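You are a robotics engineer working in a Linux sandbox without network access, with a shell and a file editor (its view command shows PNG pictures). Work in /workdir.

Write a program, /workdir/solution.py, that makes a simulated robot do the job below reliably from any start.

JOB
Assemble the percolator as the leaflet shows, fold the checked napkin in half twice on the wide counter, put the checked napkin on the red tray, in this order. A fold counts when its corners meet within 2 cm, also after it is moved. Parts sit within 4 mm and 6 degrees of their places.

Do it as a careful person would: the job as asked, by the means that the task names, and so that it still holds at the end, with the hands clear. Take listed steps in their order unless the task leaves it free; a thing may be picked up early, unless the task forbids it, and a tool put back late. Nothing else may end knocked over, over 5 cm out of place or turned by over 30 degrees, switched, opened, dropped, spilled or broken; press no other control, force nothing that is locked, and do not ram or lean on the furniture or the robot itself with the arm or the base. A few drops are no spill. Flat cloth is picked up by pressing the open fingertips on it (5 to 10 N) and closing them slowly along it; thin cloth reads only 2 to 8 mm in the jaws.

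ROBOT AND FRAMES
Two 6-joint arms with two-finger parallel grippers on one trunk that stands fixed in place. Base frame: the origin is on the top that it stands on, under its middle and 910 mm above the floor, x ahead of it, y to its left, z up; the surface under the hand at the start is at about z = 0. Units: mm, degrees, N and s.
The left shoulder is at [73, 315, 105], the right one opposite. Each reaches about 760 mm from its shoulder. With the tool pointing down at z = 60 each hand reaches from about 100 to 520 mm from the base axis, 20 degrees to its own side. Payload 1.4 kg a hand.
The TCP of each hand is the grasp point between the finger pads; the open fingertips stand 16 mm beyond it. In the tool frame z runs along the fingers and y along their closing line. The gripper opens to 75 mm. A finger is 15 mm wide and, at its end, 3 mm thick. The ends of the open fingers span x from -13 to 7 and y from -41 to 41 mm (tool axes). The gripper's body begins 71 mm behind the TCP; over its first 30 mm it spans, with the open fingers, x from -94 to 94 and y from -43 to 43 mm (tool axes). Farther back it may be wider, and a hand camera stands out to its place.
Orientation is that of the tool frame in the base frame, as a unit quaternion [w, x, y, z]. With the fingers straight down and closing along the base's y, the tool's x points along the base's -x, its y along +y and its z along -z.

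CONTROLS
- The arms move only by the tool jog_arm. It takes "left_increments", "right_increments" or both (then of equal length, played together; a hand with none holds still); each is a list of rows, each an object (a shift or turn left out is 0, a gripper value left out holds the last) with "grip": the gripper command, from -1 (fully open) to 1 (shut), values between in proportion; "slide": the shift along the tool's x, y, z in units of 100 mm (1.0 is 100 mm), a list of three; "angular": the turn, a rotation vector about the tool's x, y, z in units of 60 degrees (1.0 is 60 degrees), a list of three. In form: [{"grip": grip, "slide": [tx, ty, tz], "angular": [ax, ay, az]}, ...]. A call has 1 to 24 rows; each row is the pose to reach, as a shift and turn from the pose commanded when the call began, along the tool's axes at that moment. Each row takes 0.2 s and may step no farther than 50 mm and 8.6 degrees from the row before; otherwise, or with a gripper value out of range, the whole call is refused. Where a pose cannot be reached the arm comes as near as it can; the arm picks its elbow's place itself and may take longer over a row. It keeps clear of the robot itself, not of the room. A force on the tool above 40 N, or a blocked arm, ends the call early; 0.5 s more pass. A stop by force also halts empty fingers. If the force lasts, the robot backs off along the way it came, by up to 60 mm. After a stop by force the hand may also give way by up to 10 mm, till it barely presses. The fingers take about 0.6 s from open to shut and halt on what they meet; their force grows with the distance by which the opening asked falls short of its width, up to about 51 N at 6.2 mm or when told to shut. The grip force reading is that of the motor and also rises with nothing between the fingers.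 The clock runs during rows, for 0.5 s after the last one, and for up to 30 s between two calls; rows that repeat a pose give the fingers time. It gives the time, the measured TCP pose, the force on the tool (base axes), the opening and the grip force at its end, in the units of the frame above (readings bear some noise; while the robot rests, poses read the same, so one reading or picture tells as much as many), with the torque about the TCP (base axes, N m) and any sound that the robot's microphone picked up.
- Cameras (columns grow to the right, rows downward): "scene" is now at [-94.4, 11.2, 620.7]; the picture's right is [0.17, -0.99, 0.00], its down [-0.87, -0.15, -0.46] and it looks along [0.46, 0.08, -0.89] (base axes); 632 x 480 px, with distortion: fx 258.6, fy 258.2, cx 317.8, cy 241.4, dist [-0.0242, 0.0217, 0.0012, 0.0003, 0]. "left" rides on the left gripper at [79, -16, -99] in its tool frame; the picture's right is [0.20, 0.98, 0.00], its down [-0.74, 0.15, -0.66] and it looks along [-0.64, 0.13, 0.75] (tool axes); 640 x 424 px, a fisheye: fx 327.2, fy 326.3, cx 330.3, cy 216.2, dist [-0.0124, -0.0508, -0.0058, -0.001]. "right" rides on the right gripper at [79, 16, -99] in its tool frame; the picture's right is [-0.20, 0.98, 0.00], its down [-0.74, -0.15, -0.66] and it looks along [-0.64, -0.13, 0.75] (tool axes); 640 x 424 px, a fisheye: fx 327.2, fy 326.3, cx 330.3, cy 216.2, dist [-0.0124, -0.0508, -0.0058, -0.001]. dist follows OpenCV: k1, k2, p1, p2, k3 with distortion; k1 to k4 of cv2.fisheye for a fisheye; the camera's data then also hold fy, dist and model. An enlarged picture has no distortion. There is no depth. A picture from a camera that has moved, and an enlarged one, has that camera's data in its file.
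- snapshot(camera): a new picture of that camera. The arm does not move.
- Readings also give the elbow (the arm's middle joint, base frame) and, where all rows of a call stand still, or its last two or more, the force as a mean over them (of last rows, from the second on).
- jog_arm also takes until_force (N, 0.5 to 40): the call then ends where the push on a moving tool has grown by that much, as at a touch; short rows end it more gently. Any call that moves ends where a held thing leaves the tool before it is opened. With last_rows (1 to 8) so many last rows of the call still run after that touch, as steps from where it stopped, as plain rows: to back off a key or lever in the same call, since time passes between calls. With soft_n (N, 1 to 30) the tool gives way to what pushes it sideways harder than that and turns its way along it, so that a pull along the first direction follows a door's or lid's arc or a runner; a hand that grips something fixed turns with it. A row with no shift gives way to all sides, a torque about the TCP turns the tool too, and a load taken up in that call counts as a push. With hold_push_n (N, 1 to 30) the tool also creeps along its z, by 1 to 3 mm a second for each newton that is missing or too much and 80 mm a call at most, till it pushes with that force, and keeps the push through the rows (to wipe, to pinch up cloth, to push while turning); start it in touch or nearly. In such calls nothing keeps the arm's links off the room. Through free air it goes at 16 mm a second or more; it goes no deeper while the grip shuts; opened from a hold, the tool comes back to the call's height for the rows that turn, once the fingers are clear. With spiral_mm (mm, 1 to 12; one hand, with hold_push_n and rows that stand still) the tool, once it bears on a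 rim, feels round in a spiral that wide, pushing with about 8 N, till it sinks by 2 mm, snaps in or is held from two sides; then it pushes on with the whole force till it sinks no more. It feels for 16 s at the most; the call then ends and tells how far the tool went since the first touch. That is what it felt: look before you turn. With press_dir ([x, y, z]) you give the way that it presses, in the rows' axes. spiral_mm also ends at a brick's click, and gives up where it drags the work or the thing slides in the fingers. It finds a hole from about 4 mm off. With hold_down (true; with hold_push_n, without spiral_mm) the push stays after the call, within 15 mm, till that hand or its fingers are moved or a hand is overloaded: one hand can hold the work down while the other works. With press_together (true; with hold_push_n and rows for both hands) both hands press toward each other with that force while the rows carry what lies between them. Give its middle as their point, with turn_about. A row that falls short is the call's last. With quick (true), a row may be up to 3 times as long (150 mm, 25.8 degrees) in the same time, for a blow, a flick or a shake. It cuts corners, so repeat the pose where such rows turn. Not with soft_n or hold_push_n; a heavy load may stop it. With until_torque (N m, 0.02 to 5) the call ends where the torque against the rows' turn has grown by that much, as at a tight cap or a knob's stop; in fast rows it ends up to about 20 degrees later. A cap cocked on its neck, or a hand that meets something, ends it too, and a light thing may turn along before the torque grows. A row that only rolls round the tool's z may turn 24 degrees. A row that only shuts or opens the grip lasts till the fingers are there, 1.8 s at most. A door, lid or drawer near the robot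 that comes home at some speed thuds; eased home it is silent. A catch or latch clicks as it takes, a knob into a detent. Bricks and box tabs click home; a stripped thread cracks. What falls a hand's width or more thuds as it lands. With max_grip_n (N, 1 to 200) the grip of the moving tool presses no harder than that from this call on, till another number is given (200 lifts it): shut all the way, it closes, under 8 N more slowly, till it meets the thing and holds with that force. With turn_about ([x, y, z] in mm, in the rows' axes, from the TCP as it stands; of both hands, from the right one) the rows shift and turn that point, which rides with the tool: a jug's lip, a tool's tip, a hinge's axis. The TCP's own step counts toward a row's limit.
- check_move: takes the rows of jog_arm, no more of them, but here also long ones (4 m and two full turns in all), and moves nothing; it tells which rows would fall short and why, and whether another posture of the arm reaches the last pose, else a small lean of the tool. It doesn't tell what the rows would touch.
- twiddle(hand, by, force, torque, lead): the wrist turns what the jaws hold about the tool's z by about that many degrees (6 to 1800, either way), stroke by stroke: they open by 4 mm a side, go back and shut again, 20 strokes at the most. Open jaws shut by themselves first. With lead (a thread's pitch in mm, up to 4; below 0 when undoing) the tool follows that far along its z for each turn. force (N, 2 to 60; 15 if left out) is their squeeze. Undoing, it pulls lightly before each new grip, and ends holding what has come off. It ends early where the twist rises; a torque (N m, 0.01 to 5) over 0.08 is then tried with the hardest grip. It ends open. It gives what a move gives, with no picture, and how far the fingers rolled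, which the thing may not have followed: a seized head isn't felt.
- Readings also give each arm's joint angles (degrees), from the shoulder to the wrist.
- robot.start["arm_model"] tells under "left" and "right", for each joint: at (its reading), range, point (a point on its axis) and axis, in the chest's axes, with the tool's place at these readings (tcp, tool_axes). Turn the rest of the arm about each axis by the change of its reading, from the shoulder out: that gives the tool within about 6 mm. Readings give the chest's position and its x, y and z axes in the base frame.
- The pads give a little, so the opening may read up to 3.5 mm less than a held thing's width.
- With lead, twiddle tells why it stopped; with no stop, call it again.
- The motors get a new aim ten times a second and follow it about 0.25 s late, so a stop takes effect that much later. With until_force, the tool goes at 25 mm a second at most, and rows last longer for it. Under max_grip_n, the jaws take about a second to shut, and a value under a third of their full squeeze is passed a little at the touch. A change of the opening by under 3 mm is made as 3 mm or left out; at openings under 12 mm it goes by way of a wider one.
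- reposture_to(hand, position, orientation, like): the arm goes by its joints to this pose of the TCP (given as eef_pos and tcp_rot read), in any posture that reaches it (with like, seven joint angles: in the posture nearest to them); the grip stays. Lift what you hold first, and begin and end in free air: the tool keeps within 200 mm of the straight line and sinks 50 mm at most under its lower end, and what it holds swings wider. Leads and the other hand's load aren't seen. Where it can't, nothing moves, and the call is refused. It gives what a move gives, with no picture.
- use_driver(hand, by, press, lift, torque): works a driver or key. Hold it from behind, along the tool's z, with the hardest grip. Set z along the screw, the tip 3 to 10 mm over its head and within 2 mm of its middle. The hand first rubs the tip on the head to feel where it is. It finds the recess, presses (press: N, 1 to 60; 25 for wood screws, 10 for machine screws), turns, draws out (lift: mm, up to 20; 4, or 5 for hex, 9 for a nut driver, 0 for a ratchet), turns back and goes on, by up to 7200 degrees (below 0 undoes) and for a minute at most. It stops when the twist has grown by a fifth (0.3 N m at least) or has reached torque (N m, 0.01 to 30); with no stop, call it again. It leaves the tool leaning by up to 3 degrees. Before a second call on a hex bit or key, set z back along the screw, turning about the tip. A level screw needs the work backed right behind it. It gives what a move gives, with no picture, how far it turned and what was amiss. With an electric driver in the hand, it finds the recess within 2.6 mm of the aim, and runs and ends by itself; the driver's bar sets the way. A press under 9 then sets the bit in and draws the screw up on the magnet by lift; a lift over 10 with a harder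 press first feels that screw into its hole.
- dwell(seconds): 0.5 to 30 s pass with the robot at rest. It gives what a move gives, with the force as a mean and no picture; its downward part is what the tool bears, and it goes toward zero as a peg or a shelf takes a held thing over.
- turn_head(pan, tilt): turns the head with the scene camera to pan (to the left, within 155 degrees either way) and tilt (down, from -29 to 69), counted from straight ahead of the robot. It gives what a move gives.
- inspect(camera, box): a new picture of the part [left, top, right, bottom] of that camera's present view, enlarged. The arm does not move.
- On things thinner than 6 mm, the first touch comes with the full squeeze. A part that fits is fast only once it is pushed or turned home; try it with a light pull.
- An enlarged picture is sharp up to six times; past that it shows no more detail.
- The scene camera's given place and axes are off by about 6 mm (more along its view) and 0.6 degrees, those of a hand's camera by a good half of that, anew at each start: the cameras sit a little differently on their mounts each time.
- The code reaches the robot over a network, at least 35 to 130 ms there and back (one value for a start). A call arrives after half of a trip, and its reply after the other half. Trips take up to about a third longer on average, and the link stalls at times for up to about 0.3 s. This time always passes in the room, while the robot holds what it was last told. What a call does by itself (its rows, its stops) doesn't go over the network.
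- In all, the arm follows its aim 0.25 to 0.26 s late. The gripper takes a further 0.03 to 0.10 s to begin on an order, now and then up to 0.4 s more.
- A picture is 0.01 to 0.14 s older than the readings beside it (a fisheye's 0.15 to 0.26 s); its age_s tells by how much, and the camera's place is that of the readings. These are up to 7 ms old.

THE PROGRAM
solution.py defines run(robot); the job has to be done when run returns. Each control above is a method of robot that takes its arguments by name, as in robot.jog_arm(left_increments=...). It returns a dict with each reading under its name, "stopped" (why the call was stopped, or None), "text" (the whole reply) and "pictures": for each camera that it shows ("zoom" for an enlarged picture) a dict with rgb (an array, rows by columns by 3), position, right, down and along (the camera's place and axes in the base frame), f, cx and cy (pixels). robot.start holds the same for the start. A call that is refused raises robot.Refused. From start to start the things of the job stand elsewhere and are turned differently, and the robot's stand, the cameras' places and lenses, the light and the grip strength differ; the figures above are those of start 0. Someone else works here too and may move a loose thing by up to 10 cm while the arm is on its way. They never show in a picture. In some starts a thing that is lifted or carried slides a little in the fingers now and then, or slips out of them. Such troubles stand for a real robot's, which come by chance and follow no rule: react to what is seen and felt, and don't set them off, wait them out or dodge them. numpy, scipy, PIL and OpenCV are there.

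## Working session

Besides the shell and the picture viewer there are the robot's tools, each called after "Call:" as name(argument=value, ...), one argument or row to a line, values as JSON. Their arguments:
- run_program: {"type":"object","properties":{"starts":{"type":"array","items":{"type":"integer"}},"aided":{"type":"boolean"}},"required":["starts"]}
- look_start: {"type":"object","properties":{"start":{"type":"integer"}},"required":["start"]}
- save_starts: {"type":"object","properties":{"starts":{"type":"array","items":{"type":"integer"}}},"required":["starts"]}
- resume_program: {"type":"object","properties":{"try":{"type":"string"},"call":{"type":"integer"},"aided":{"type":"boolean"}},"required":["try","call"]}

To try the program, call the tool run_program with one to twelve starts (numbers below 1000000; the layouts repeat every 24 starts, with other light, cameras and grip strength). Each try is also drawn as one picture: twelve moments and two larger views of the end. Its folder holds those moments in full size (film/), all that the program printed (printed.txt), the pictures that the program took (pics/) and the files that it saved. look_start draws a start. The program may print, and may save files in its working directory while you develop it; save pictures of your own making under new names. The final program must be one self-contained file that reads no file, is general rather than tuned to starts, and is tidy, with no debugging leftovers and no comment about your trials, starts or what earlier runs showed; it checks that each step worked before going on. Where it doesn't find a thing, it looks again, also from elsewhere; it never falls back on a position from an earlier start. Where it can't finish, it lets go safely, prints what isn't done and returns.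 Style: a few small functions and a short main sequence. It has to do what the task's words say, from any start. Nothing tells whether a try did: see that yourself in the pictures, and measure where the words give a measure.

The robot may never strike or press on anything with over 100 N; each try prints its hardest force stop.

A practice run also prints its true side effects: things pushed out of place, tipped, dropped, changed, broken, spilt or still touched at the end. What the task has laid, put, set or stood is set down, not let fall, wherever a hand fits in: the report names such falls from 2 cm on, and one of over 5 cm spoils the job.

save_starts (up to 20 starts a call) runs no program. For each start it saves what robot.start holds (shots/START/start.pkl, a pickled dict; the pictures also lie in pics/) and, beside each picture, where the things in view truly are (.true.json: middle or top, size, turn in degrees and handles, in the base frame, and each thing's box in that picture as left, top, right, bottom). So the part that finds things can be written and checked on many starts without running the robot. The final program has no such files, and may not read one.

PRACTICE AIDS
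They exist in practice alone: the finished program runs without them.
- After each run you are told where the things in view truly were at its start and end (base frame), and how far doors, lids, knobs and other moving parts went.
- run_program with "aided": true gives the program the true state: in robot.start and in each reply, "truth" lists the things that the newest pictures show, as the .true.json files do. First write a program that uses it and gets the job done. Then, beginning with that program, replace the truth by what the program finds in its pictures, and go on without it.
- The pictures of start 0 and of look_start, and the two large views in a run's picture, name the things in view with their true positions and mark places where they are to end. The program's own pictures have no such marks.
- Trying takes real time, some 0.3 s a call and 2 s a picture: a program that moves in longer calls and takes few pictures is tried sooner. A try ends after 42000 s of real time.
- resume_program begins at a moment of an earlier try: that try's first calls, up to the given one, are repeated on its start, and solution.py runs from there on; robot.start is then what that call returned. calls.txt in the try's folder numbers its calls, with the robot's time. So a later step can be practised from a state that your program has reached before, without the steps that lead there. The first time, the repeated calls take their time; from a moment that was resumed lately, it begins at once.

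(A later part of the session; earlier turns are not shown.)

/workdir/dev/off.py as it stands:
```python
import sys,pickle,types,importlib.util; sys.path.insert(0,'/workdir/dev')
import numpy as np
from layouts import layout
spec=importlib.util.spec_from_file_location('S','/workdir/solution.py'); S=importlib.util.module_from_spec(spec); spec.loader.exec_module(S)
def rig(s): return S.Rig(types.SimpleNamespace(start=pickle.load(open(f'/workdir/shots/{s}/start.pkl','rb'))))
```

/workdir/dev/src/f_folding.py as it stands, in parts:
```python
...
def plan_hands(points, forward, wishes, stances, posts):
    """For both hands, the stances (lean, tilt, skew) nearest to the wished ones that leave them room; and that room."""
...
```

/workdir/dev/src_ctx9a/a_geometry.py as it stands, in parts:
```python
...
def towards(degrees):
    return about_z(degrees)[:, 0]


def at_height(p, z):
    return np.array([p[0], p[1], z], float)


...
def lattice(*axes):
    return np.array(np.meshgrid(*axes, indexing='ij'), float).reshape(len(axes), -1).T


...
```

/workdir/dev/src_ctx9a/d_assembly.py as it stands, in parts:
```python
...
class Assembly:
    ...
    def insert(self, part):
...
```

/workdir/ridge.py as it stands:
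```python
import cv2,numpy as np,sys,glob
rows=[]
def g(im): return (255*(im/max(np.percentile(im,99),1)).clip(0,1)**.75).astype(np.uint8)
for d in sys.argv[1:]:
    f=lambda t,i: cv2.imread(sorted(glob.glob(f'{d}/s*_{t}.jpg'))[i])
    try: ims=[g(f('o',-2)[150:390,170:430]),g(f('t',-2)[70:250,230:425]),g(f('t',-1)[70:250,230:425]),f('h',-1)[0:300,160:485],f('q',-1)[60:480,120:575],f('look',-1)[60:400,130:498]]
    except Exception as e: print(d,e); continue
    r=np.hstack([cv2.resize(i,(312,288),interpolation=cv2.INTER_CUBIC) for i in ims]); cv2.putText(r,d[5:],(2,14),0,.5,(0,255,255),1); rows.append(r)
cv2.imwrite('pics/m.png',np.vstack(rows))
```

Call:
resume_program(
  try="058_start3",
  call=244,
  aided=true,
)

```text
start 3: the program ran to its end; ended at 384 s after 43 calls; force stops 0; side effects: none; picture: runs/068_start3/film.png
truly, at the start (base frame, mm): percolator middle [441.0, 120.0, 58.0], turned -131.0 degrees; pump stem middle [281.0, 349.0, 56.0], turned -178.0 degrees; coil spring middle [343.0, 408.0, 12.0], turned -178.0 degrees; coffee strainer middle [407.0, 349.0, 22.0], turned -178.0 degrees; spreader disc middle [402.0, 480.0, 10.0], turned -178.0 degrees; percolator lid middle [278.0, 467.0, 24.0], turned -178.0 degrees; checked napkin middle [392.0, -166.0, 0.0], its own corners [[164.0, -63.0, 1.0], [288.0, -384.0, 1.0], [609.0, -266.0, 1.0], [486.0, 54.0, 1.0]], 100% lying open; wide counter top [400.0, 70.0, 0.0], turned -90.0 degrees; red tray top [339.0, 412.0, 4.0], turned -178.0 degrees; red tray middle [339.0, 412.0, 6.0], turned -178.0 degrees; microwave door middle [481.0, -493.0, 144.0], turned to 0.0 degrees (shut 0.0, open 100.0); microwave time dial middle [236.0, -468.0, 149.0], turned to 0.0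 degrees (shut 0.0, open 330.0); microwave stop button middle [258.0, -477.0, 47.0], slid to -0.0 (shut 0.0, open 2.0); microwave start button middle [214.0, -477.0, 47.0], slid to -0.0 (shut 0.0, open 2.0); orange t-shirt middle [195.0, 794.0, 2.0], its own corners (two of the hem, then the upper outer ends) [[362.0, 1025.0, 2.0], [29.0, 1025.0, 2.0], [-57.0, 679.0, 3.0], [447.0, 679.0, 3.0]], the middle of its top edge [195.0, 591.0, 2.0], 100% lying open; microwave turntable middle [472.0, -663.0, 49.0], turned to 0.0 degrees (shut 0.0, open 90.0)
truly, at the end (base frame, mm): percolator middle [440.0, 120.0, 58.0], turned -132.0 degrees; percolator lid middle [434.0, 113.0, 129.0], turned 121.0 degrees; checked napkin middle [353.0, -234.0, 11.0], its own corners [[367.0, -253.0, 1.0], [461.0, -352.0, 2.0], [398.0, -90.0, 1.0], [416.0, -115.0, 1.0]], 35% lying open; wide counter top [400.0, 70.0, 0.0], turned -90.0 degrees; red tray top [339.0, 412.0, 4.0], turned -178.0 degrees; microwave time dial middle [236.0, -468.0, 149.0], turned to 0.0 degrees (shut 0.0, open 330.0); microwave door middle [481.0, -493.0, 144.0], turned to 0.0 degrees (shut 0.0, open 100.0); microwave stop button middle [258.0, -477.0, 47.0], slid to -0.0 (shut 0.0, open 2.0); microwave start button middle [214.0, -477.0, 47.0], slid to -0.0 (shut 0.0, open 2.0); red tray middle [339.0, 412.0, 6.0], turned -178.0 degrees; glass dish middle [425.0, -678.0, 296.0], turned 180.0 degrees
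truly, parts that move: microwave door turns from 0 (shut) to 100 (open) degrees: 0 at the start, 0 to 0 on the way, 0 at the end; microwave time dial turns from 0 (shut) to 330 (open) degrees: 0 at the start, 0 to 0 on the way, 0 at the end; microwave stop button slides from 0 (shut) to 2 (open) mm: -0 at the start, -0 to -0 on the way, -0 at the end; microwave start button slides from 0 (shut) to 2 (open) mm: -0 at the start, -0 to -0 on the way, -0 at the end; microwave turntable turns from 0 (shut) to 90 (open) degrees: 0 at the start, 0 to 0 on the way, 0 at the end; toaster cancel button slides from 0 (shut) to 2 (open) mm: -0 at the start, -0 to -0 on the way, -0 at the end
```

Call:
resume_program(
  try="058_start29",
  call=285,
  aided=true,
)

```text
start 29: the program ran to its end; ended at 419 s after 52 calls; force stops 0; side effects: none; picture: runs/069_start29/film.png
truly, at the start (base frame, mm): percolator middle [386.0, 98.0, 58.0], turned -168.0 degrees; pump stem middle [278.0, 461.0, 56.0], turned 86.0 degrees; coil spring middle [329.0, 393.0, 12.0], turned 86.0 degrees; coffee strainer middle [263.0, 336.0, 22.0], turned 86.0 degrees; spreader disc middle [394.0, 326.0, 10.0], turned 86.0 degrees; percolator lid middle [395.0, 450.0, 24.0], turned 86.0 degrees; checked napkin middle [353.0, -197.0, 0.0], its own corners [[136.0, -73.0, 1.0], [228.0, -403.0, 1.0], [560.0, -318.0, 1.0], [468.0, 12.0, 1.0]], 100% lying open; wide counter top [400.0, 70.0, 0.0], turned -90.0 degrees; red tray top [333.0, 397.0, 4.0], turned 86.0 degrees; red tray middle [333.0, 397.0, 6.0], turned 86.0 degrees; microwave door middle [481.0, -493.0, 144.0], turned to 0.0 degrees (shut 0.0, open 100.0); microwave time dial middle [236.0, -468.0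, 149.0], turned to 0.0 degrees (shut 0.0, open 330.0); microwave stop button middle [258.0, -477.0, 47.0], slid to -0.0 (shut 0.0, open 2.0); orange t-shirt middle [195.0, 794.0, 2.0], its own corners (two of the hem, then the upper outer ends) [[362.0, 1025.0, 2.0], [29.0, 1025.0, 2.0], [-57.0, 679.0, 3.0], [447.0, 679.0, 3.0]], the middle of its top edge [195.0, 591.0, 2.0], 100% lying open; microwave start button middle [214.0, -477.0, 47.0], slid to -0.0 (shut 0.0, open 2.0); microwave turntable middle [472.0, -663.0, 49.0], turned to 0.0 degrees (shut 0.0, open 90.0)
truly, at the end (base frame, mm): percolator middle [386.0, 99.0, 58.0], turned -169.0 degrees; percolator lid middle [376.0, 97.0, 129.0], turned 29.0 degrees; checked napkin middle [365.0, -244.0, 10.0], its own corners [[374.0, -261.0, 1.0], [428.0, -265.0, 1.0], [396.0, -101.0, 1.0], [392.0, -116.0, 1.0]], 33% lying open; red tray top [333.0, 397.0, 4.0], turned 86.0 degrees; microwave time dial middle [236.0, -468.0, 149.0], turned to 0.0 degrees (shut 0.0, open 330.0); microwave door middle [481.0, -493.0, 144.0], turned to 0.0 degrees (shut 0.0, open 100.0); microwave stop button middle [258.0, -477.0, 47.0], slid to -0.0 (shut 0.0, open 2.0); red tray middle [333.0, 397.0, 6.0], turned 86.0 degrees; microwave start button middle [214.0, -477.0, 47.0], slid to -0.0 (shut 0.0, open 2.0); glass dish middle [425.0, -678.0, 296.0], turned 180.0 degrees
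truly, parts that move: microwave door turns from 0 (shut) to 100 (open) degrees: 0 at the start, 0 to 0 on the way, 0 at the end; microwave time dial turns from 0 (shut) to 330 (open) degrees: 0 at the start, 0 to 0 on the way, 0 at the end; microwave stop button slides from 0 (shut) to 2 (open) mm: -0 at the start, -0 to -0 on the way, -0 at the end; microwave start button slides from 0 (shut) to 2 (open) mm: -0 at the start, -0 to -0 on the way, -0 at the end; microwave turntable turns from 0 (shut) to 90 (open) degrees: 0 at the start, 0 to 0 on the way, 0 at the end; toaster browning dial turns from 0 (shut) to 250 (open) degrees: 100 at the start, 100 to 100 on the way, 100 at the end; toaster cancel button slides from 0 (shut) to 2 (open) mm: -0 at the start, -0 to -0 on the way, -0 at the end
```

```bash
cd /workdir && cat > f2.sh <<'E'
#!/bin/bash
for d in "$@"; do echo "= $d"; grep -v -E "${V:-^stances|^mount|left the tool}" $d/out.txt | cut -c1-130; done
python3 ridge.py "$@"
E
./f2.sh runs/068* runs/069*
```

```text
= runs/068_start3
level [-11 -14 -12 0 -15 0] [-13 20 -12 -10 10 10 0 0]
pinch 1.80 1.80
tent 153-170 123-157 z 33 47 # 34
hung [[-102,-130,-183],[-16,-139,-183],[0,32,-138],[-12,31,-156]] 184
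laid [ 410. -202.] [[-43,-50],[50,-150],[-12,112],[6,88]] [ 278. -142. 21.] [ 279. -247. 13.]
look [ 368. -223.] -7 [137. 261.] gaps 137 166 146 31 [[106,-86],[21,-23]] z 38 # 43
= runs/069_start29
level [-14 -16 -9 11 0 -9 -8 0] [-13 -13 28 19 -17 -10 25 -14 0 23 25 -15 -13 0]
pinch 2.00 2.00
tent 170-171 154-150 z 33 48 # 43
hung [[-84,-118,-185],[-15,-105,-185],[25,30,-152],[-2,19,-161]] 186
laid [ 408. -186.] [[-38,-68],[16,-76],[14,80],[6,66]] [ 272. -148. 23.] [ 280. -258. 13.]
look [ 387. -232.] 30 [114. 249.] gaps 54 162 146 167 153 16 [[-58,-54],[-13,-84],[41,74],[30,63]] z 38 # 52
```

View /workdir/pics/m.png

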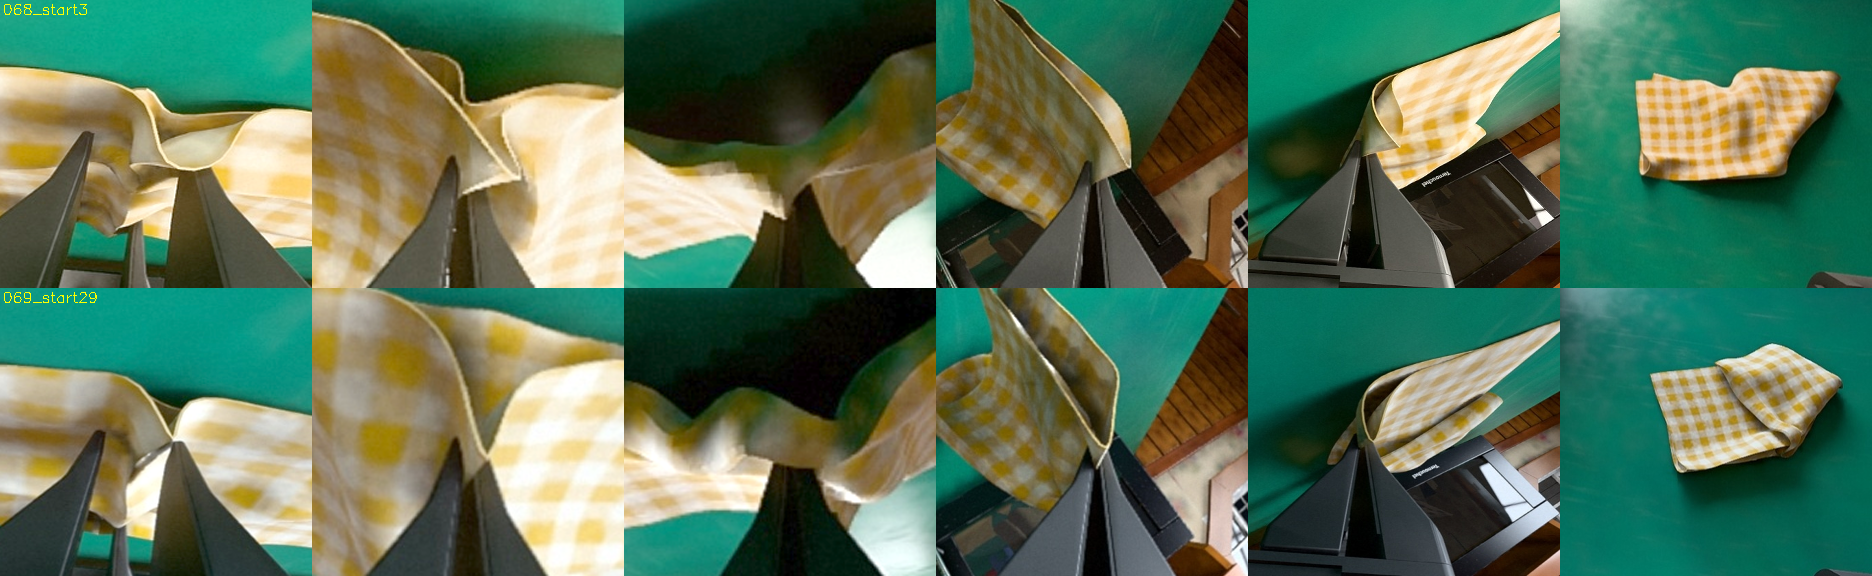

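```bash
cd /workdir && cat dev/layouts.py | head -30; cat layouts.txt | cut -c1-150
```

```text
import json,pickle,numpy as np,glob
def load(s):
    T={}
    for f in glob.glob(f'/workdir/shots/{s}/pics/000_*.true.json'):
        d=json.load(open(f)); d=d if isinstance(d,list) else d.get('things',d)
        for t in d: T.setdefault(t['name'],{}).update(t)
    return T
def layout(s):
    T=load(s); C=np.array(T['checked napkin']['own_corners'],float); p=T['percolator']; a=np.radians(p['yaw'])
    pot=np.array([p['centre'][0]+9.5*np.cos(a),p['centre'][1]+9.5*np.sin(a),0]); u=C[3]-C[0]+C[2]-C[1]
    door=T['microwave door']['centre'][1] if 'microwave door' in T else np.nan
    return dict(C=C,c=C.mean(0)*[1,1,0],yaw=np.degrees(np.arctan2(u[1],u[0])),pot=pot,handle=(p['yaw']+360)%360-180,door=door,tray=T['red tray'].get('top',T['red tray'].get('centre')),tyaw=T['red tray']['yaw']%90)
if __name__=='__main__':
    for s in range(24):
        l=layout(s); ml=(l['C'][0]+l['C'][3])/2
        print(s,l['c'][:2].round(),round(l['yaw']),'pot',l['pot'][:2].round(),round(l['handle']),'door',l['door'],'tray',l['tray'][:2],round(l['tyaw']),'pot-midleft',(l['pot']-ml)[:2].round())
--- 0 [209.0, 517.0, 112.1] [398.6, -296.5, 118.4] [9.7, 62.4] [0.0, -0.1, 105.1]
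    percolator [365.0, 108.0, 58.0] [139.0, 84.0, 115.0] 176.0 
    pump stem [224.0, 380.0, 56.0] [74.0, 74.0, 104.0] 122.0 
    coil spring [305.0, 354.0, 12.0] [15.0, 15.0, 16.0] 122.0 
    coffee strainer [285.0, 269.0, 22.0] [58.0, 57.0, 36.0] 122.0 
    spreader disc [397.0, 338.0, 10.0] [60.0, 60.0, 12.0] 122.0 
    percolator lid [326.0, 440.0, 24.0] [86.0, 86.0, 39.0] 122.0 
    checked napkin [422.0, -206.0, 0.0] None None [[238.0, -36.0, 1.0], [255.0, -379.0, 1.0], [597.0, -368.0, 1.0], [579.0, -26.0, 1.0]]
    red tray [307.0, 360.0, 6.0] [260.0, 260.0, 12.0] 122.0 
    microwave door [481.0, -493.0, 144.0] None None 
    orange t-shirt [195.0, 794.0, 2.0] None None 
--- 1 [397.2, 296.3, 112.7] [398.7, -296.0, 118.5] [3.4, 64.1] [0.0, -0.1, 104.9]
    percolator [271.0, 50.0, 58.0] [139.0, 84.0, 115.0] -2.0 
    pump stem [380.0, 369.0, 56.0] [74.0, 74.0, 104.0] 3.0 
    coil spring [319.0, 310.0, 12.0] [15.0, 15.0, 16.0] 3.0 
    coffee strainer [254.0, 368.0, 22.0] [58.0, 57.0, 36.0] 3.0 
    spreader disc [261.0, 237.0, 10.0] [60.0, 60.0, 12.0] 3.0 
    percolator lid [385.0, 251.0, 24.0] [86.0, 86.0, 39.0] 3.0 
    checked napkin [390.0, -229.0, 0.0] None None [[187.0, -82.0, 1.0], [245.0, -421.0, 1.0], [583.0, -370.0, 1.0], [525.0, -31.0, 1.0]]
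    red tray [324.0, 306.0, 6.0] [260.0, 260.0, 12.0] 3.0 
    microwave door [481.0, -543.0, 144.0] None None 
    percolator leaflet [699.0, 154.0, 133.0] [420.0, 193.0, 265.0] -96.0 
    splint basket [630.0, 630.0, 43.0] [218.0, 288.0, 85.0] -180.0 
--- 2 [397.5, 296.5, 101.1] [397.9, -296.0, 115.7] [1.7, 62.1] [0.1, 0.0, 105.2]
    percolator [431.0, 58.0, 58.0] [139.0, 84.0, 115.0] 157.0 
    pump stem [255.0, 235.0, 56.0] [74.0, 74.0, 104.0] 179.0 
    coil spring [320.0, 289.0, 12.0] [15.0, 15.0, 16.0] 179.0 
    coffee strainer [381.0, 226.0, 22.0] [58.0, 57.0, 36.0] 179.0 
    spreader disc [383.0, 358.0, 10.0] [60.0, 60.0, 12.0] 179.0 
    percolator lid [259.0, 353.0, 24.0] [86.0, 86.0, 39.0] 179.0 
    checked napkin [412.0, -269.0, 0.0] None None [[240.0, -87.0, 1.0], [234.0, -430.0, 1.0], [575.0, -442.0, 1.0], [582.0, -100.0, 1.0]]
    red tray [316.0, 294.0, 6.0] [260.0, 260.0, 12.0] 179.0 
    microwave door [481.0, -543.0, 144.0] None None 
    percolator leaflet [741.0, 104.0, 133.0] [420.0, 193.0, 265.0] -89.0 
    splint basket [630.0, 630.0, 43.0] [218.0, 288.0, 85.0] -180.0 
--- 3 [198.3, 524.4, 115.0] [395.0, -296.3, 122.4] [9.9, 63.4] [-0.1, -0.1, 105.0]
    percolator [441.0, 120.0, 58.0] [139.0, 84.0, 115.0] -131.0 
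    pump stem [281.0, 349.0, 56.0] [74.0, 74.0, 104.0] -178.0 
    coil spring [343.0, 408.0, 12.0] [15.0, 15.0, 16.0] -178.0 
    coffee strainer [407.0, 349.0, 22.0] [58.0, 57.0, 36.0] -178.0 
    spreader disc [402.0, 480.0, 10.0] [60.0, 60.0, 12.0] -178.0 
    percolator lid [278.0, 467.0, 24.0] [86.0, 86.0, 39.0] -178.0 
    checked napkin [392.0, -166.0, 0.0] None None [[164.0, -63.0, 1.0], [288.0, -384.0, 1.0], [609.0, -266.0, 1.0], [486.0, 54.0, 1.0]]
    red tray [339.0, 412.0, 6.0] [260.0, 260.0, 12.0] -178.0 
    microwave door [481.0, -493.0, 144.0] None None 
    orange t-shirt [195.0, 794.0, 2.0] None None 
--- 4 [207.8, 518.6, 125.0] [398.1, -296.6, 126.6] [4.5, 64.3] [-0.2, -0.2, 105.0]
    percolator [410.0, 139.0, 58.0] [139.0, 84.0, 115.0] -155.0 
    pump stem [406.0, 322.0, 56.0] [74.0, 74.0, 104.0] -88.0 
    coil spring [348.0, 385.0, 12.0] [15.0, 15.0, 16.0] -88.0 
    coffee strainer [408.0, 449.0, 22.0] [58.0, 57.0, 36.0] -88.0 
    spreader disc [276.0, 445.0, 10.0] [60.0, 60.0, 12.0] -88.0 
    percolator lid [288.0, 321.0, 24.0] [86.0, 86.0, 39.0] -88.0 
    checked napkin [375.0, -202.0, 0.0] None None [[186.0, -38.0, 1.0], [214.0, -380.0, 1.0], [555.0, -359.0, 1.0], [527.0, -17.0, 1.0]]
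    red tray [344.0, 381.0, 6.0] [260.0, 260.0, 12.0] -88.0 
    microwave door [481.0, -543.0, 144.0] None None 
    orange t-shirt [195.0, 744.0, 2.0] None None 
--- 5 [254.9, 597.3, 88.9] [398.5, -296.2, 118.3] [11.6, 63.7] [-0.1, 0.0, 105.0]
    percolator [386.0, 98.0, 58.0] [139.0, 84.0, 115.0] -168.0 
    pump stem [278.0, 461.0, 56.0] [74.0, 74.0, 104.0] 86.0 
    coil spring [329.0, 393.0, 12.0] [15.0, 15.0, 16.0] 86.0 
    coffee strainer [263.0, 336.0, 22.0] [58.0, 57.0, 36.0] 86.0 
    spreader disc [394.0, 326.0, 10.0] [60.0, 60.0, 12.0] 86.0 
    percolator lid [395.0, 450.0, 24.0] [86.0, 86.0, 39.0] 86.0 
    checked napkin [353.0, -197.0, 0.0] None None [[136.0, -73.0, 1.0], [228.0, -403.0, 1.0], [560.0, -318.0, 1.0], [468.0, 12.0, 1.0]]
    red tray [333.0, 397.0, 6.0] [260.0, 260.0, 12.0] 86.0 
    microwave door [481.0, -493.0, 144.0] None None 
    orange t-shirt [195.0, 794.0, 2.0] None None 
--- 6 [204.2, 519.7, 111.5] [398.7, -296.2, 118.3] [11.4, 61.6] [0.0, -0.0, 105.1]
    percolator [397.0, 113.0, 58.0] [139.0, 84.0, 115.0] 34.0 
    pump stem [277.0, 458.0, 56.0] [74.0, 74.0, 104.0] 101.0 
    coil spring [344.0, 405.0, 12.0] [15.0, 15.0, 16.0] 101.0 
    coffee strainer [295.0, 333.0, 22.0] [58.0, 57.0, 36.0] 101.0 
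    spreader disc [425.0, 357.0, 10.0] [60.0, 60.0, 12.0] 101.0 
    percolator lid [393.0, 478.0, 24.0] [86.0, 86.0, 39.0] 101.0 
    checked napkin [400.0, -146.0, 0.0] None None [[220.0, 28.0, 1.0], [229.0, -316.0, 1.0], [571.0, -312.0, 1.0], [562.0, 31.0, 1.0]]
    red tray [347.0, 410.0, 6.0] [260.0, 260.0, 12.0] 101.0 
    microwave door [481.0, -493.0, 144.0] None None 
    orange t-shirt [195.0, 794.0, 2.0] None None 
--- 7 [398.1, 296.1, 112.6] [398.1, -296.6, 119.3] [9.1, 62.3] [0.0, 0.1, 105.2]
    percolator [326.0, 106.0, 58.0] [139.0, 84.0, 115.0] -173.0 
    pump stem [414.0, 278.0, 56.0] [74.0, 74.0, 104.0] -81.0 
    coil spring [348.0, 333.0, 12.0] [15.0, 15.0, 16.0] -81.0 
    coffee strainer [400.0, 404.0, 22.0] [58.0, 57.0, 36.0] -81.0 
    spreader disc [270.0, 384.0, 10.0] [60.0, 60.0, 12.0] -81.0 
    percolator lid [297.0, 262.0, 24.0] [86.0, 86.0, 39.0] -81.0 
    checked napkin [375.0, -177.0, 0.0] None None [[173.0, -30.0, 1.0], [229.0, -368.0, 1.0], [568.0, -318.0, 1.0], [511.0, 20.0, 1.0]]
    red tray [345.0, 328.0, 6.0] [260.0, 260.0, 12.0] -81.0 
    microwave door [481.0, -493.0, 144.0] None None 
    percolator leaflet [659.0, 262.0, 133.0] [420.0, 193.0, 265.0] -88.0 
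--- 8 [398.4, 296.1, 112.0] [398.4, -296.2, 118.3] [3.2, 65.0] [0.1, 0.0, 104.9]
    percolator [333.0, 38.0, 58.0] [139.0, 84.0, 115.0] 175.0 
    pump stem [242.0, 242.0, 56.0] [74.0, 74.0, 104.0] 173.0 
    coil spring [312.0, 290.0, 12.0] [15.0, 15.0, 16.0] 173.0 
    coffee strainer [366.0, 221.0, 22.0] [58.0, 57.0, 36.0] 173.0 
    spreader disc [382.0, 352.0, 10.0] [60.0, 60.0, 12.0] 173.0 
    percolator lid [258.0, 359.0, 24.0] [86.0, 86.0, 39.0] 173.0 
    checked napkin [330.0, -194.0, 0.0] None None [[121.0, -56.0, 1.0], [193.0, -391.0, 1.0], [529.0, -326.0, 1.0], [457.0, 9.0, 1.0]]
    red tray [309.0, 294.0, 6.0] [260.0, 260.0, 12.0] 173.0 
    microwave door [431.0, -543.0, 144.0] None None 
    percolator leaflet [671.0, 124.0, 133.0] [420.0, 193.0, 265.0] -88.0 
    splint basket [580.0, 630.0, 43.0] [218.0, 288.0, 85.0] -180.0 
--- 9 [213.4, 515.2, 124.5] [397.6, -296.7, 126.3] [11.2, 65.8] [-0.1, 0.1, 105.0]
    percolator [412.0, 113.0, 58.0] [139.0, 84.0, 115.0] 174.0 
    pump stem [229.0, 399.0, 56.0] [74.0, 74.0, 104.0] 104.0 
    coil spring [299.0, 351.0, 12.0] [15.0, 15.0, 16.0] 104.0 
    coffee strainer [253.0, 276.0, 22.0] [58.0, 57.0, 36.0] 104.0 
    spreader disc [381.0, 307.0, 10.0] [60.0, 60.0, 12.0] 104.0 
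    percolator lid [344.0, 426.0, 24.0] [86.0, 86.0, 39.0] 104.0 
    checked napkin [390.0, -178.0, 0.0] None None [[193.0, -23.0, 1.0], [237.0, -364.0, 1.0], [577.0, -326.0, 1.0], [533.0, 14.0, 1.0]]
    microwave door [481.0, -493.0, 144.0] None None 
    red tray [301.0, 355.0, 6.0] [260.0, 260.0, 12.0] 104.0 
    orange t-shirt [195.0, 794.0, 2.0] None None 
--- 10 [192.1, 628.8, 111.2] [398.4, -296.7, 118.4] [16.7, 66.7] [0.1, -0.1, 105.0]
    percolator [355.0, 202.0, 58.0] [139.0, 84.0, 115.0] 6.0 
    pump stem [195.0, 376.0, 56.0] [74.0, 74.0, 104.0] 176.0 
    coil spring [263.0, 428.0, 12.0] [15.0, 15.0, 16.0] 176.0 
    coffee strainer [320.0, 362.0, 22.0] [58.0, 57.0, 36.0] 176.0 
    spreader disc [329.0, 494.0, 10.0] [60.0, 60.0, 12.0] 176.0 
    percolator lid [205.0, 494.0, 24.0] [86.0, 86.0, 39.0] 176.0 
    checked napkin [373.0, -142.0, 0.0] None None [[209.0, 47.0, 1.0], [188.0, -295.0, 1.0], [529.0, -323.0, 1.0], [550.0, 19.0, 1.0]]
    microwave door [481.0, -443.0, 144.0] None None 
    red tray [259.0, 432.0, 6.0] [260.0, 260.0, 12.0] 176.0 
    orange t-shirt [195.0, 844.0, 2.0] None None 
    toaster cancel button [-10.0, -445.0, 38.0] None None 
--- 11 [397.5, 296.0, 113.3] [396.7, -297.2, 120.1] [11.5, 66.4] [0.1, -0.2, 105.1]
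    percolator [404.0, 77.0, 58.0] [139.0, 84.0, 115.0] 5.0 
    pump stem [363.0, 315.0, 56.0] [74.0, 74.0, 104.0] -113.0 
    coil spring [336.0, 396.0, 12.0] [15.0, 15.0, 16.0] -113.0 
    coffee strainer [417.0, 429.0, 22.0] [58.0, 57.0, 36.0] -113.0 
    spreader disc [295.0, 480.0, 10.0] [60.0, 60.0, 12.0] -113.0 
    percolator lid [254.0, 362.0, 24.0] [86.0, 86.0, 39.0] -113.0 
    checked napkin [370.0, -179.0, 0.0] None None [[169.0, -30.0, 1.0], [223.0, -369.0, 1.0], [562.0, -322.0, 1.0], [508.0, 17.0, 1.0]]
    red tray [330.0, 393.0, 6.0] [260.0, 260.0, 12.0] -113.0 
    microwave door [481.0, -493.0, 144.0] None None 
    percolator leaflet [710.0, 234.0, 133.0] [420.0, 193.0, 265.0] -89.0 
--- 12 [398.9, 296.8, 111.9] [398.1, -296.5, 118.7] [-3.0, 62.2] [0.1, 0.1, 105.0]
    percolator [433.0, 56.0, 58.0] [139.0, 84.0, 115.0] -111.0 
    pump stem [369.0, 349.0, 56.0] [74.0, 74.0, 104.0] -7.0 
    coil spring [298.0, 301.0, 12.0] [15.0, 15.0, 16.0] -7.0 
    coffee strainer [244.0, 371.0, 22.0] [58.0, 57.0, 36.0] -7.0 
    spreader disc [228.0, 240.0, 10.0] [60.0, 60.0, 12.0] -7.0 
    percolator lid [352.0, 232.0, 24.0] [86.0, 86.0, 39.0] -7.0 
    checked napkin [359.0, -247.0, 0.0] None None [[177.0, -76.0, 1.0], [191.0, -419.0, 1.0], [532.0, -411.0, 1.0], [518.0, -68.0, 1.0]]
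    red tray [302.0, 297.0, 6.0] [260.0, 260.0, 12.0] -7.0 
    microwave door [481.0, -593.0, 144.0] None None 
    splint basket [630.0, 580.0, 43.0] [218.0, 288.0, 85.0] -180.0 
    percolator leaflet [723.0, 89.0, 133.0] [420.0, 193.0, 265.0] -81.0 
--- 13 [203.4, 519.4, 111.8] [398.2, -296.5, 116.0] [9.7, 63.9] [-0.0, -0.1, 105.1]
    percolator [338.0, 90.0, 58.0] [139.0, 84.0, 115.0] 171.0 
    pump stem [395.0, 305.0, 56.0] [74.0, 74.0, 104.0] -78.0 
    coil spring [327.0, 356.0, 12.0] [15.0, 15.0, 16.0] -78.0 
    coffee strainer [375.0, 429.0, 22.0] [58.0, 57.0, 36.0] -78.0 
    spreader disc [245.0, 402.0, 10.0] [60.0, 60.0, 12.0] -78.0 
    percolator lid [279.0, 283.0, 24.0] [86.0, 86.0, 39.0] -78.0 
    checked napkin [426.0, -171.0, 0.0] None None [[266.0, 22.0, 1.0], [237.0, -320.0, 1.0], [577.0, -355.0, 1.0], [606.0, -14.0, 1.0]]
    microwave door [481.0, -493.0, 144.0] None None 
    red tray [324.0, 351.0, 6.0] [260.0, 260.0, 12.0] -78.0 
    orange t-shirt [195.0, 794.0, 2.0] None None 
--- 14 [397.6, 296.3, 112.0] [399.2, -296.2, 118.3] [-5.4, 62.7] [0.1, -0.1, 105.2]
    percolator [438.0, 12.0, 58.0] [139.0, 84.0, 115.0] 94.0 
    pump stem [498.0, 330.0, 56.0] [74.0, 74.0, 104.0] 14.0 
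    coil spring [449.0, 260.0, 12.0] [15.0, 15.0, 16.0] 14.0 
    coffee strainer [374.0, 305.0, 22.0] [58.0, 57.0, 36.0] 14.0 
    spreader disc [406.0, 177.0, 10.0] [60.0, 60.0, 12.0] 14.0 
    percolator lid [524.0, 215.0, 24.0] [86.0, 86.0, 39.0] 14.0 
    checked napkin [421.0, -301.0, 0.0] None None [[258.0, -111.0, 1.0], [235.0, -453.0, 1.0], [575.0, -483.0, 1.0], [599.0, -141.0, 1.0]]
    red tray [454.0, 257.0, 6.0] [260.0, 260.0, 12.0] 14.0 
    microwave door [481.0, -593.0, 144.0] None None 
    splint basket [630.0, 580.0, 43.0] [218.0, 288.0, 85.0] -180.0 
    percolator leaflet [737.0, -13.0, 133.0] [420.0, 193.0, 265.0] -90.0 
--- 15 [204.1, 520.9, 111.5] [398.4, -296.4, 117.8] [11.3, 62.6] [0.1, 0.2, 105.0]
    percolator [431.0, 76.0, 58.0] [139.0, 84.0, 115.0] 178.0 
    pump stem [247.0, 307.0, 56.0] [74.0, 74.0, 104.0] -166.0 
    coil spring [296.0, 377.0, 12.0] [15.0, 15.0, 16.0] -166.0 
    coffee strainer [371.0, 331.0, 22.0] [58.0, 57.0, 36.0] -166.0 
    spreader disc [340.0, 459.0, 10.0] [60.0, 60.0, 12.0] -166.0 
    percolator lid [222.0, 422.0, 24.0] [86.0, 86.0, 39.0] -166.0 
    checked napkin [406.0, -187.0, 0.0] None None [[267.0, 22.0, 1.0], [203.0, -315.0, 1.0], [537.0, -386.0, 1.0], [602.0, -49.0, 1.0]]
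    red tray [292.0, 380.0, 6.0] [260.0, 260.0, 12.0] -166.0 
    microwave door [481.0, -493.0, 144.0] None None 
    orange t-shirt [195.0, 794.0, 2.0] None None 
--- 16 [396.3, 296.7, 111.9] [398.5, -296.4, 117.9] [-3.5, 64.9] [-0.1, -0.1, 105.0]
    percolator [419.0, 35.0, 58.0] [139.0, 84.0, 115.0] -173.0 
    pump stem [414.0, 209.0, 56.0] [74.0, 74.0, 104.0] -82.0 
    coil spring [350.0, 265.0, 12.0] [15.0, 15.0, 16.0] -82.0 
    coffee strainer [403.0, 335.0, 22.0] [58.0, 57.0, 36.0] -82.0 
    spreader disc [272.0, 317.0, 10.0] [60.0, 60.0, 12.0] -82.0 
    percolator lid [296.0, 195.0, 24.0] [86.0, 86.0, 39.0] -82.0 
    checked napkin [323.0, -234.0, 0.0] None None [[143.0, -59.0, 1.0], [152.0, -402.0, 1.0], [494.0, -401.0, 1.0], [485.0, -58.0, 1.0]]
    red tray [346.0, 261.0, 6.0] [260.0, 260.0, 12.0] -82.0 
    microwave door [431.0, -593.0, 144.0] None None 
    percolator leaflet [646.0, 113.0, 133.0] [420.0, 193.0, 265.0] -83.0 
    splint basket [580.0, 580.0, 43.0] [218.0, 288.0, 85.0] -180.0 
--- 17 [397.8, 296.0, 117.3] [395.4, -297.0, 124.1] [9.1, 65.0] [-0.1, 0.1, 105.1]
    percolator [354.0, 130.0, 58.0] [139.0, 84.0, 115.0] -171.0 
    pump stem [406.0, 272.0, 56.0] [74.0, 74.0, 104.0] -91.0 
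    coil spring [351.0, 337.0, 12.0] [15.0, 15.0, 16.0] -91.0 
    coffee strainer [414.0, 398.0, 22.0] [58.0, 57.0, 36.0] -91.0 
    spreader disc [282.0, 400.0, 10.0] [60.0, 60.0, 12.0] -91.0 
    percolator lid [288.0, 276.0, 24.0] [86.0, 86.0, 39.0] -91.0 
    checked napkin [415.0, -180.0, 0.0] None None [[209.0, -39.0, 1.0], [275.0, -375.0, 1.0], [612.0, -316.0, 1.0], [545.0, 21.0, 1.0]]
    red tray [347.0, 333.0, 6.0] [260.0, 260.0, 12.0] -91.0 
    microwave door [481.0, -493.0, 144.0] None None 
    percolator leaflet [708.0, 161.0, 133.0] [420.0, 193.0, 265.0] -84.0 
--- 18 [397.0, 296.2, 111.9] [398.2, -296.7, 118.5] [4.0, 62.0] [-0.2, -0.0, 105.0]
    percolator [439.0, 66.0, 58.0] [139.0, 84.0, 115.0] 9.0 
    pump stem [260.0, 223.0, 56.0] [74.0, 74.0, 104.0] -161.0 
    coil spring [303.0, 296.0, 12.0] [15.0, 15.0, 16.0] -161.0 
    coffee strainer [381.0, 257.0, 22.0] [58.0, 57.0, 36.0] -161.0 
    spreader disc [339.0, 382.0, 10.0] [60.0, 60.0, 12.0] -161.0 
    percolator lid [224.0, 335.0, 24.0] [86.0, 86.0, 39.0] -161.0 
    checked napkin [376.0, -256.0, 0.0] None None [[175.0, -107.0, 1.0], [229.0, -446.0, 1.0], [568.0, -398.0, 1.0], [513.0, -60.0, 1.0]]
    red tray [297.0, 299.0, 6.0] [260.0, 260.0, 12.0] -161.0 
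    microwave door [481.0, -543.0, 144.0] None None 
    percolator leaflet [680.0, 210.0, 133.0] [420.0, 193.0, 265.0] -99.0 
    splint basket [630.0, 630.0, 43.0] [218.0, 288.0, 85.0] -180.0 
--- 19 [392.3, 296.2, 114.5] [398.3, -296.2, 118.4] [11.8, 64.1] [0.1, -0.2, 105.0]
    percolator [388.0, 103.0, 58.0] [139.0, 84.0, 115.0] 166.0 
    pump stem [425.0, 286.0, 56.0] [74.0, 74.0, 104.0] -82.0 
    coil spring [360.0, 342.0, 12.0] [15.0, 15.0, 16.0] -82.0 
    coffee strainer [413.0, 412.0, 22.0] [58.0, 57.0, 36.0] -82.0 
    spreader disc [282.0, 393.0, 10.0] [60.0, 60.0, 12.0] -82.0 
    percolator lid [308.0, 271.0, 24.0] [86.0, 86.0, 39.0] -82.0 
    checked napkin [341.0, -131.0, 0.0] None None [[161.0, 43.0, 1.0], [171.0, -301.0, 1.0], [512.0, -297.0, 1.0], [503.0, 46.0, 1.0]]
    red tray [357.0, 337.0, 6.0] [260.0, 260.0, 12.0] -82.0 
    microwave door [481.0, -493.0, 144.0] None None 
    percolator leaflet [654.0, 266.0, 133.0] [420.0, 193.0, 265.0] -99.0 
--- 20 [396.5, 296.2, 112.6] [397.1, -295.8, 119.5] [7.3, 60.6] [-0.2, -0.0, 104.7]
    percolator [371.0, 115.0, 58.0] [139.0, 84.0, 115.0] -5.0 
    pump stem [443.0, 285.0, 56.0] [74.0, 74.0, 104.0] -95.0 
    coil spring [392.0, 354.0, 12.0] [15.0, 15.0, 16.0] -95.0 
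    coffee strainer [459.0, 410.0, 22.0] [58.0, 57.0, 36.0] -95.0 
    spreader disc [328.0, 421.0, 10.0] [60.0, 60.0, 12.0] -95.0 
    percolator lid [325.0, 297.0, 24.0] [86.0, 86.0, 39.0] -95.0 
    checked napkin [362.0, -205.0, 0.0] None None [[216.0, -2.0, 1.0], [164.0, -341.0, 1.0], [500.0, -399.0, 1.0], [553.0, -60.0, 1.0]]
    red tray [388.0, 350.0, 6.0] [260.0, 260.0, 12.0] -95.0 
    microwave door [481.0, -493.0, 144.0] None None 
    percolator leaflet [692.0, 249.0, 133.0] [420.0, 193.0, 265.0] -83.0 
--- 21 [396.6, 296.7, 104.8] [400.6, -296.3, 116.3] [-2.5, 63.2] [0.1, 0.1, 105.0]
    percolator [325.0, 61.0, 58.0] [139.0, 84.0, 115.0] -16.0 
    pump stem [387.0, 220.0, 56.0] [74.0, 74.0, 104.0] -103.0 
    coil spring [347.0, 295.0, 12.0] [15.0, 15.0, 16.0] -103.0 
    coffee strainer [421.0, 341.0, 22.0] [58.0, 57.0, 36.0] -103.0 
    spreader disc [293.0, 371.0, 10.0] [60.0, 60.0, 12.0] -103.0 
    percolator lid [273.0, 248.0, 24.0] [86.0, 86.0, 39.0] -103.0 
    checked napkin [341.0, -267.0, 0.0] None None [[171.0, -83.0, 1.0], [161.0, -426.0, 1.0], [502.0, -443.0, 1.0], [512.0, -100.0, 1.0]]
    red tray [342.0, 292.0, 6.0] [260.0, 260.0, 12.0] -103.0 
    microwave door [481.0, -593.0, 144.0] None None 
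    percolator leaflet [683.0, 84.0, 133.0] [420.0, 193.0, 265.0] -89.0 
    splint basket [630.0, 580.0, 43.0] [218.0, 288.0, 85.0] -180.0 
--- 22 [213.6, 514.6, 123.7] [397.0, -295.7, 126.4] [9.0, 63.5] [0.0, 0.3, 105.0]
    percolator [402.0, 104.0, 58.0] [139.0, 84.0, 115.0] -158.0 
    pump stem [337.0, 450.0, 56.0] [74.0, 74.0, 104.0] 35.0 
    coil spring [316.0, 368.0, 12.0] [15.0, 15.0, 16.0] 35.0 
    coffee strainer [230.0, 383.0, 22.0] [58.0, 57.0, 36.0] 35.0 
    spreader disc [305.0, 275.0, 10.0] [60.0, 60.0, 12.0] 35.0 
    percolator lid [403.0, 352.0, 24.0] [86.0, 86.0, 39.0] 35.0 
    checked napkin [356.0, -162.0, 0.0] None None [[171.0, 7.0, 1.0], [190.0, -336.0, 1.0], [531.0, -324.0, 1.0], [513.0, 19.0, 1.0]]
    microwave door [481.0, -493.0, 144.0] None None 
    red tray [322.0, 367.0, 6.0] [260.0, 260.0, 12.0] 35.0 
    orange t-shirt [195.0, 794.0, 2.0] None None 
--- 23 [397.4, 296.6, 111.8] [397.7, -296.7, 118.4] [9.9, 64.0] [0.0, -0.0, 105.0]
    percolator [350.0, 80.0, 58.0] [139.0, 84.0, 115.0] 179.0 
    pump stem [251.0, 299.0, 56.0] [74.0, 74.0, 104.0] 170.0 
    coil spring [323.0, 344.0, 12.0] [15.0, 15.0, 16.0] 170.0 
    coffee strainer [374.0, 272.0, 22.0] [58.0, 57.0, 36.0] 170.0 
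    spreader disc [396.0, 403.0, 10.0] [60.0, 60.0, 12.0] 170.0 
    percolator lid [272.0, 415.0, 24.0] [86.0, 86.0, 39.0] 170.0 
    checked napkin [400.0, -146.0, 0.0] None None [[220.0, 28.0, 1.0], [229.0, -316.0, 1.0], [571.0, -312.0, 1.0], [562.0, 31.0, 1.0]]
    red tray [320.0, 348.0, 6.0] [260.0, 260.0, 12.0] 170.0 
    microwave door [481.0, -493.0, 144.0] None None 
    percolator leaflet [717.0, 97.0, 133.0] [420.0, 193.0, 265.0] -101.0 
--- 24 [208.9, 516.8, 112.2] [398.6, -296.2, 118.4] [12.7, 65.8] [0.1, 0.0, 104.9]
    percolator [365.0, 108.0, 58.0] [139.0, 84.0, 115.0] 176.0 
    pump stem [224.0, 380.0, 56.0] [74.0, 74.0, 104.0] 122.0 
    coil spring [305.0, 354.0, 12.0] [15.0, 15.0, 16.0] 122.0 
    coffee strainer [285.0, 269.0, 22.0] [58.0, 57.0, 36.0] 122.0 
    spreader disc [397.0, 338.0, 10.0] [60.0, 60.0, 12.0] 122.0 
    percolator lid [326.0, 440.0, 24.0] [86.0, 86.0, 39.0] 122.0 
    checked napkin [422.0, -206.0, 0.0] None None [[238.0, -36.0, 1.0], [255.0, -379.0, 1.0], [597.0, -368.0, 1.0], [579.0, -26.0, 1.0]]
    red tray [307.0, 360.0, 6.0] [260.0, 260.0, 12.0] 122.0 
    microwave door [481.0, -493.0, 144.0] None None 
    orange t-shirt [195.0, 794.0, 2.0] None None 
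--- 25 [397.1, 296.2, 113.0] [398.9, -296.2, 118.2] [3.6, 62.6] [-0.1, 0.1, 104.8]
    percolator [271.0, 50.0, 58.0] [139.0, 84.0, 115.0] -2.0 
    pump stem [380.0, 369.0, 56.0] [74.0, 74.0, 104.0] 3.0 
    coil spring [319.0, 310.0, 12.0] [15.0, 15.0, 16.0] 3.0 
    coffee strainer [254.0, 368.0, 22.0] [58.0, 57.0, 36.0] 3.0 
    spreader disc [261.0, 237.0, 10.0] [60.0, 60.0, 12.0] 3.0 
    percolator lid [385.0, 251.0, 24.0] [86.0, 86.0, 39.0] 3.0 
    checked napkin [390.0, -229.0, 0.0] None None [[187.0, -82.0, 1.0], [245.0, -421.0, 1.0], [583.0, -370.0, 1.0], [525.0, -31.0, 1.0]]
    red tray [324.0, 306.0, 6.0] [260.0, 260.0, 12.0] 3.0 
    microwave door [481.0, -543.0, 144.0] None None 
    percolator leaflet [699.0, 154.0, 133.0] [420.0, 193.0, 265.0] -96.0 
    splint basket [630.0, 630.0, 43.0] [218.0, 288.0, 85.0] -180.0 
--- 48 [208.9, 517.1, 112.3] [398.3, -296.5, 118.3] [12.0, 66.4] [-0.1, 0.0, 105.0]
    percolator [365.0, 108.0, 58.0] [139.0, 84.0, 115.0] 176.0 
    pump stem [224.0, 380.0, 56.0] [74.0, 74.0, 104.0] 122.0 
    coil spring [305.0, 354.0, 12.0] [15.0, 15.0, 16.0] 122.0 
    coffee strainer [285.0, 269.0, 22.0] [58.0, 57.0, 36.0] 122.0 
    spreader disc [397.0, 338.0, 10.0] [60.0, 60.0, 12.0] 122.0 
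    percolator lid [326.0, 440.0, 24.0] [86.0, 86.0, 39.0] 122.0 
    checked napkin [422.0, -206.0, 0.0] None None [[238.0, -36.0, 1.0], [255.0, -379.0, 1.0], [597.0, -368.0, 1.0], [579.0, -26.0, 1.0]]
    red tray [307.0, 360.0, 6.0] [260.0, 260.0, 12.0] 122.0 
    microwave door [481.0, -493.0, 144.0] None None 
    orange t-shirt [195.0, 794.0, 2.0] None None 
```

```bash
cd /workdir && cat > /tmp/rev.py <<'E'
import sys; sys.path.insert(0,'dev')
from off import *
R=rig(3)
def posts(l):
    pot=l['pot']; h=-S.towards(l['handle'])
    return [(pot,44,118),(pot,10,150),(pot+65*h,15,110),(pot-50*h,10,118),(S.MAST,30,600),(np.array([330,l['door']+10+45-5000,0]),5000,300)]
def room(c,yaw,z,tilts,P,half=160):
    f=S.towards(yaw); pts={a:S.at_height(c,z)+np.cross(S.UP,f)*a.sign*half for a in R.arms}
    st,r=S.plan_hands(pts,f,dict.fromkeys(pts,(0,tilts[0],0)),S.lattice(range(-30,51,10),tilts,[0]),P); return r,[tuple(int(v) for v in s[:2]) for s in st.values()]
P=[(S.MAST,30,600)]
for yaw in (0,15,30):
  for y in (-150,-220):
    print('yaw',yaw,'y',y,'start',[(x,round(room([x,y],yaw,185,[0,10,20,30],P)[0])) for x in (170,200,230)],'end0',[(x,round(room([x,y],yaw,13,[0],P)[0])) for x in (380,420,460)],'end-30',[(x,round(room([x,y],yaw,13,[-30],P)[0])) for x in (340,380,420)])
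print(room([200,-220],15,185,[0,10,20,30],P),room([400,-170],15,13,[-30],P),room([420,-170],15,13,[0],P))
E
python3 /tmp/rev.py
```

```text
yaw 0 y -150 start [(170, -106), (200, 48), (230, 76)] end0 [(380, 82), (420, 84), (460, 120)] end-30 [(340, 121), (380, -104), (420, -113)]
yaw 0 y -220 start [(170, 44), (200, 67), (230, 90)] end0 [(380, 122), (420, 123), (460, 158)] end-30 [(340, 156), (380, 122), (420, -105)]
yaw 15 y -150 start [(170, 1), (200, 31), (230, 61)] end0 [(380, 83), (420, 85), (460, 86)] end-30 [(340, 56), (380, -104), (420, -109)]
yaw 15 y -220 start [(170, 5), (200, 32), (230, 60)] end0 [(380, 82), (420, 117), (460, 109)] end-30 [(340, 90), (380, 92), (420, -99)]
yaw 30 y -150 start [(170, -21), (200, 4), (230, 31)] end0 [(380, 79), (420, 80), (460, 80)] end-30 [(340, 56), (380, 60), (420, -102)]
yaw 30 y -220 start [(170, -105), (200, -31), (230, -7)] end0 [(380, 49), (420, 49), (460, -100)] end-30 [(340, 59), (380, 59), (420, 30)]
(np.float64(32.291839621324655), [(20, 0), (-10, 10)]) (np.float64(-101.63639497392391), [(20, -30), (-30, -30)]) (np.float64(84.03813838068817), [(0, 0), (0, 0)])
```

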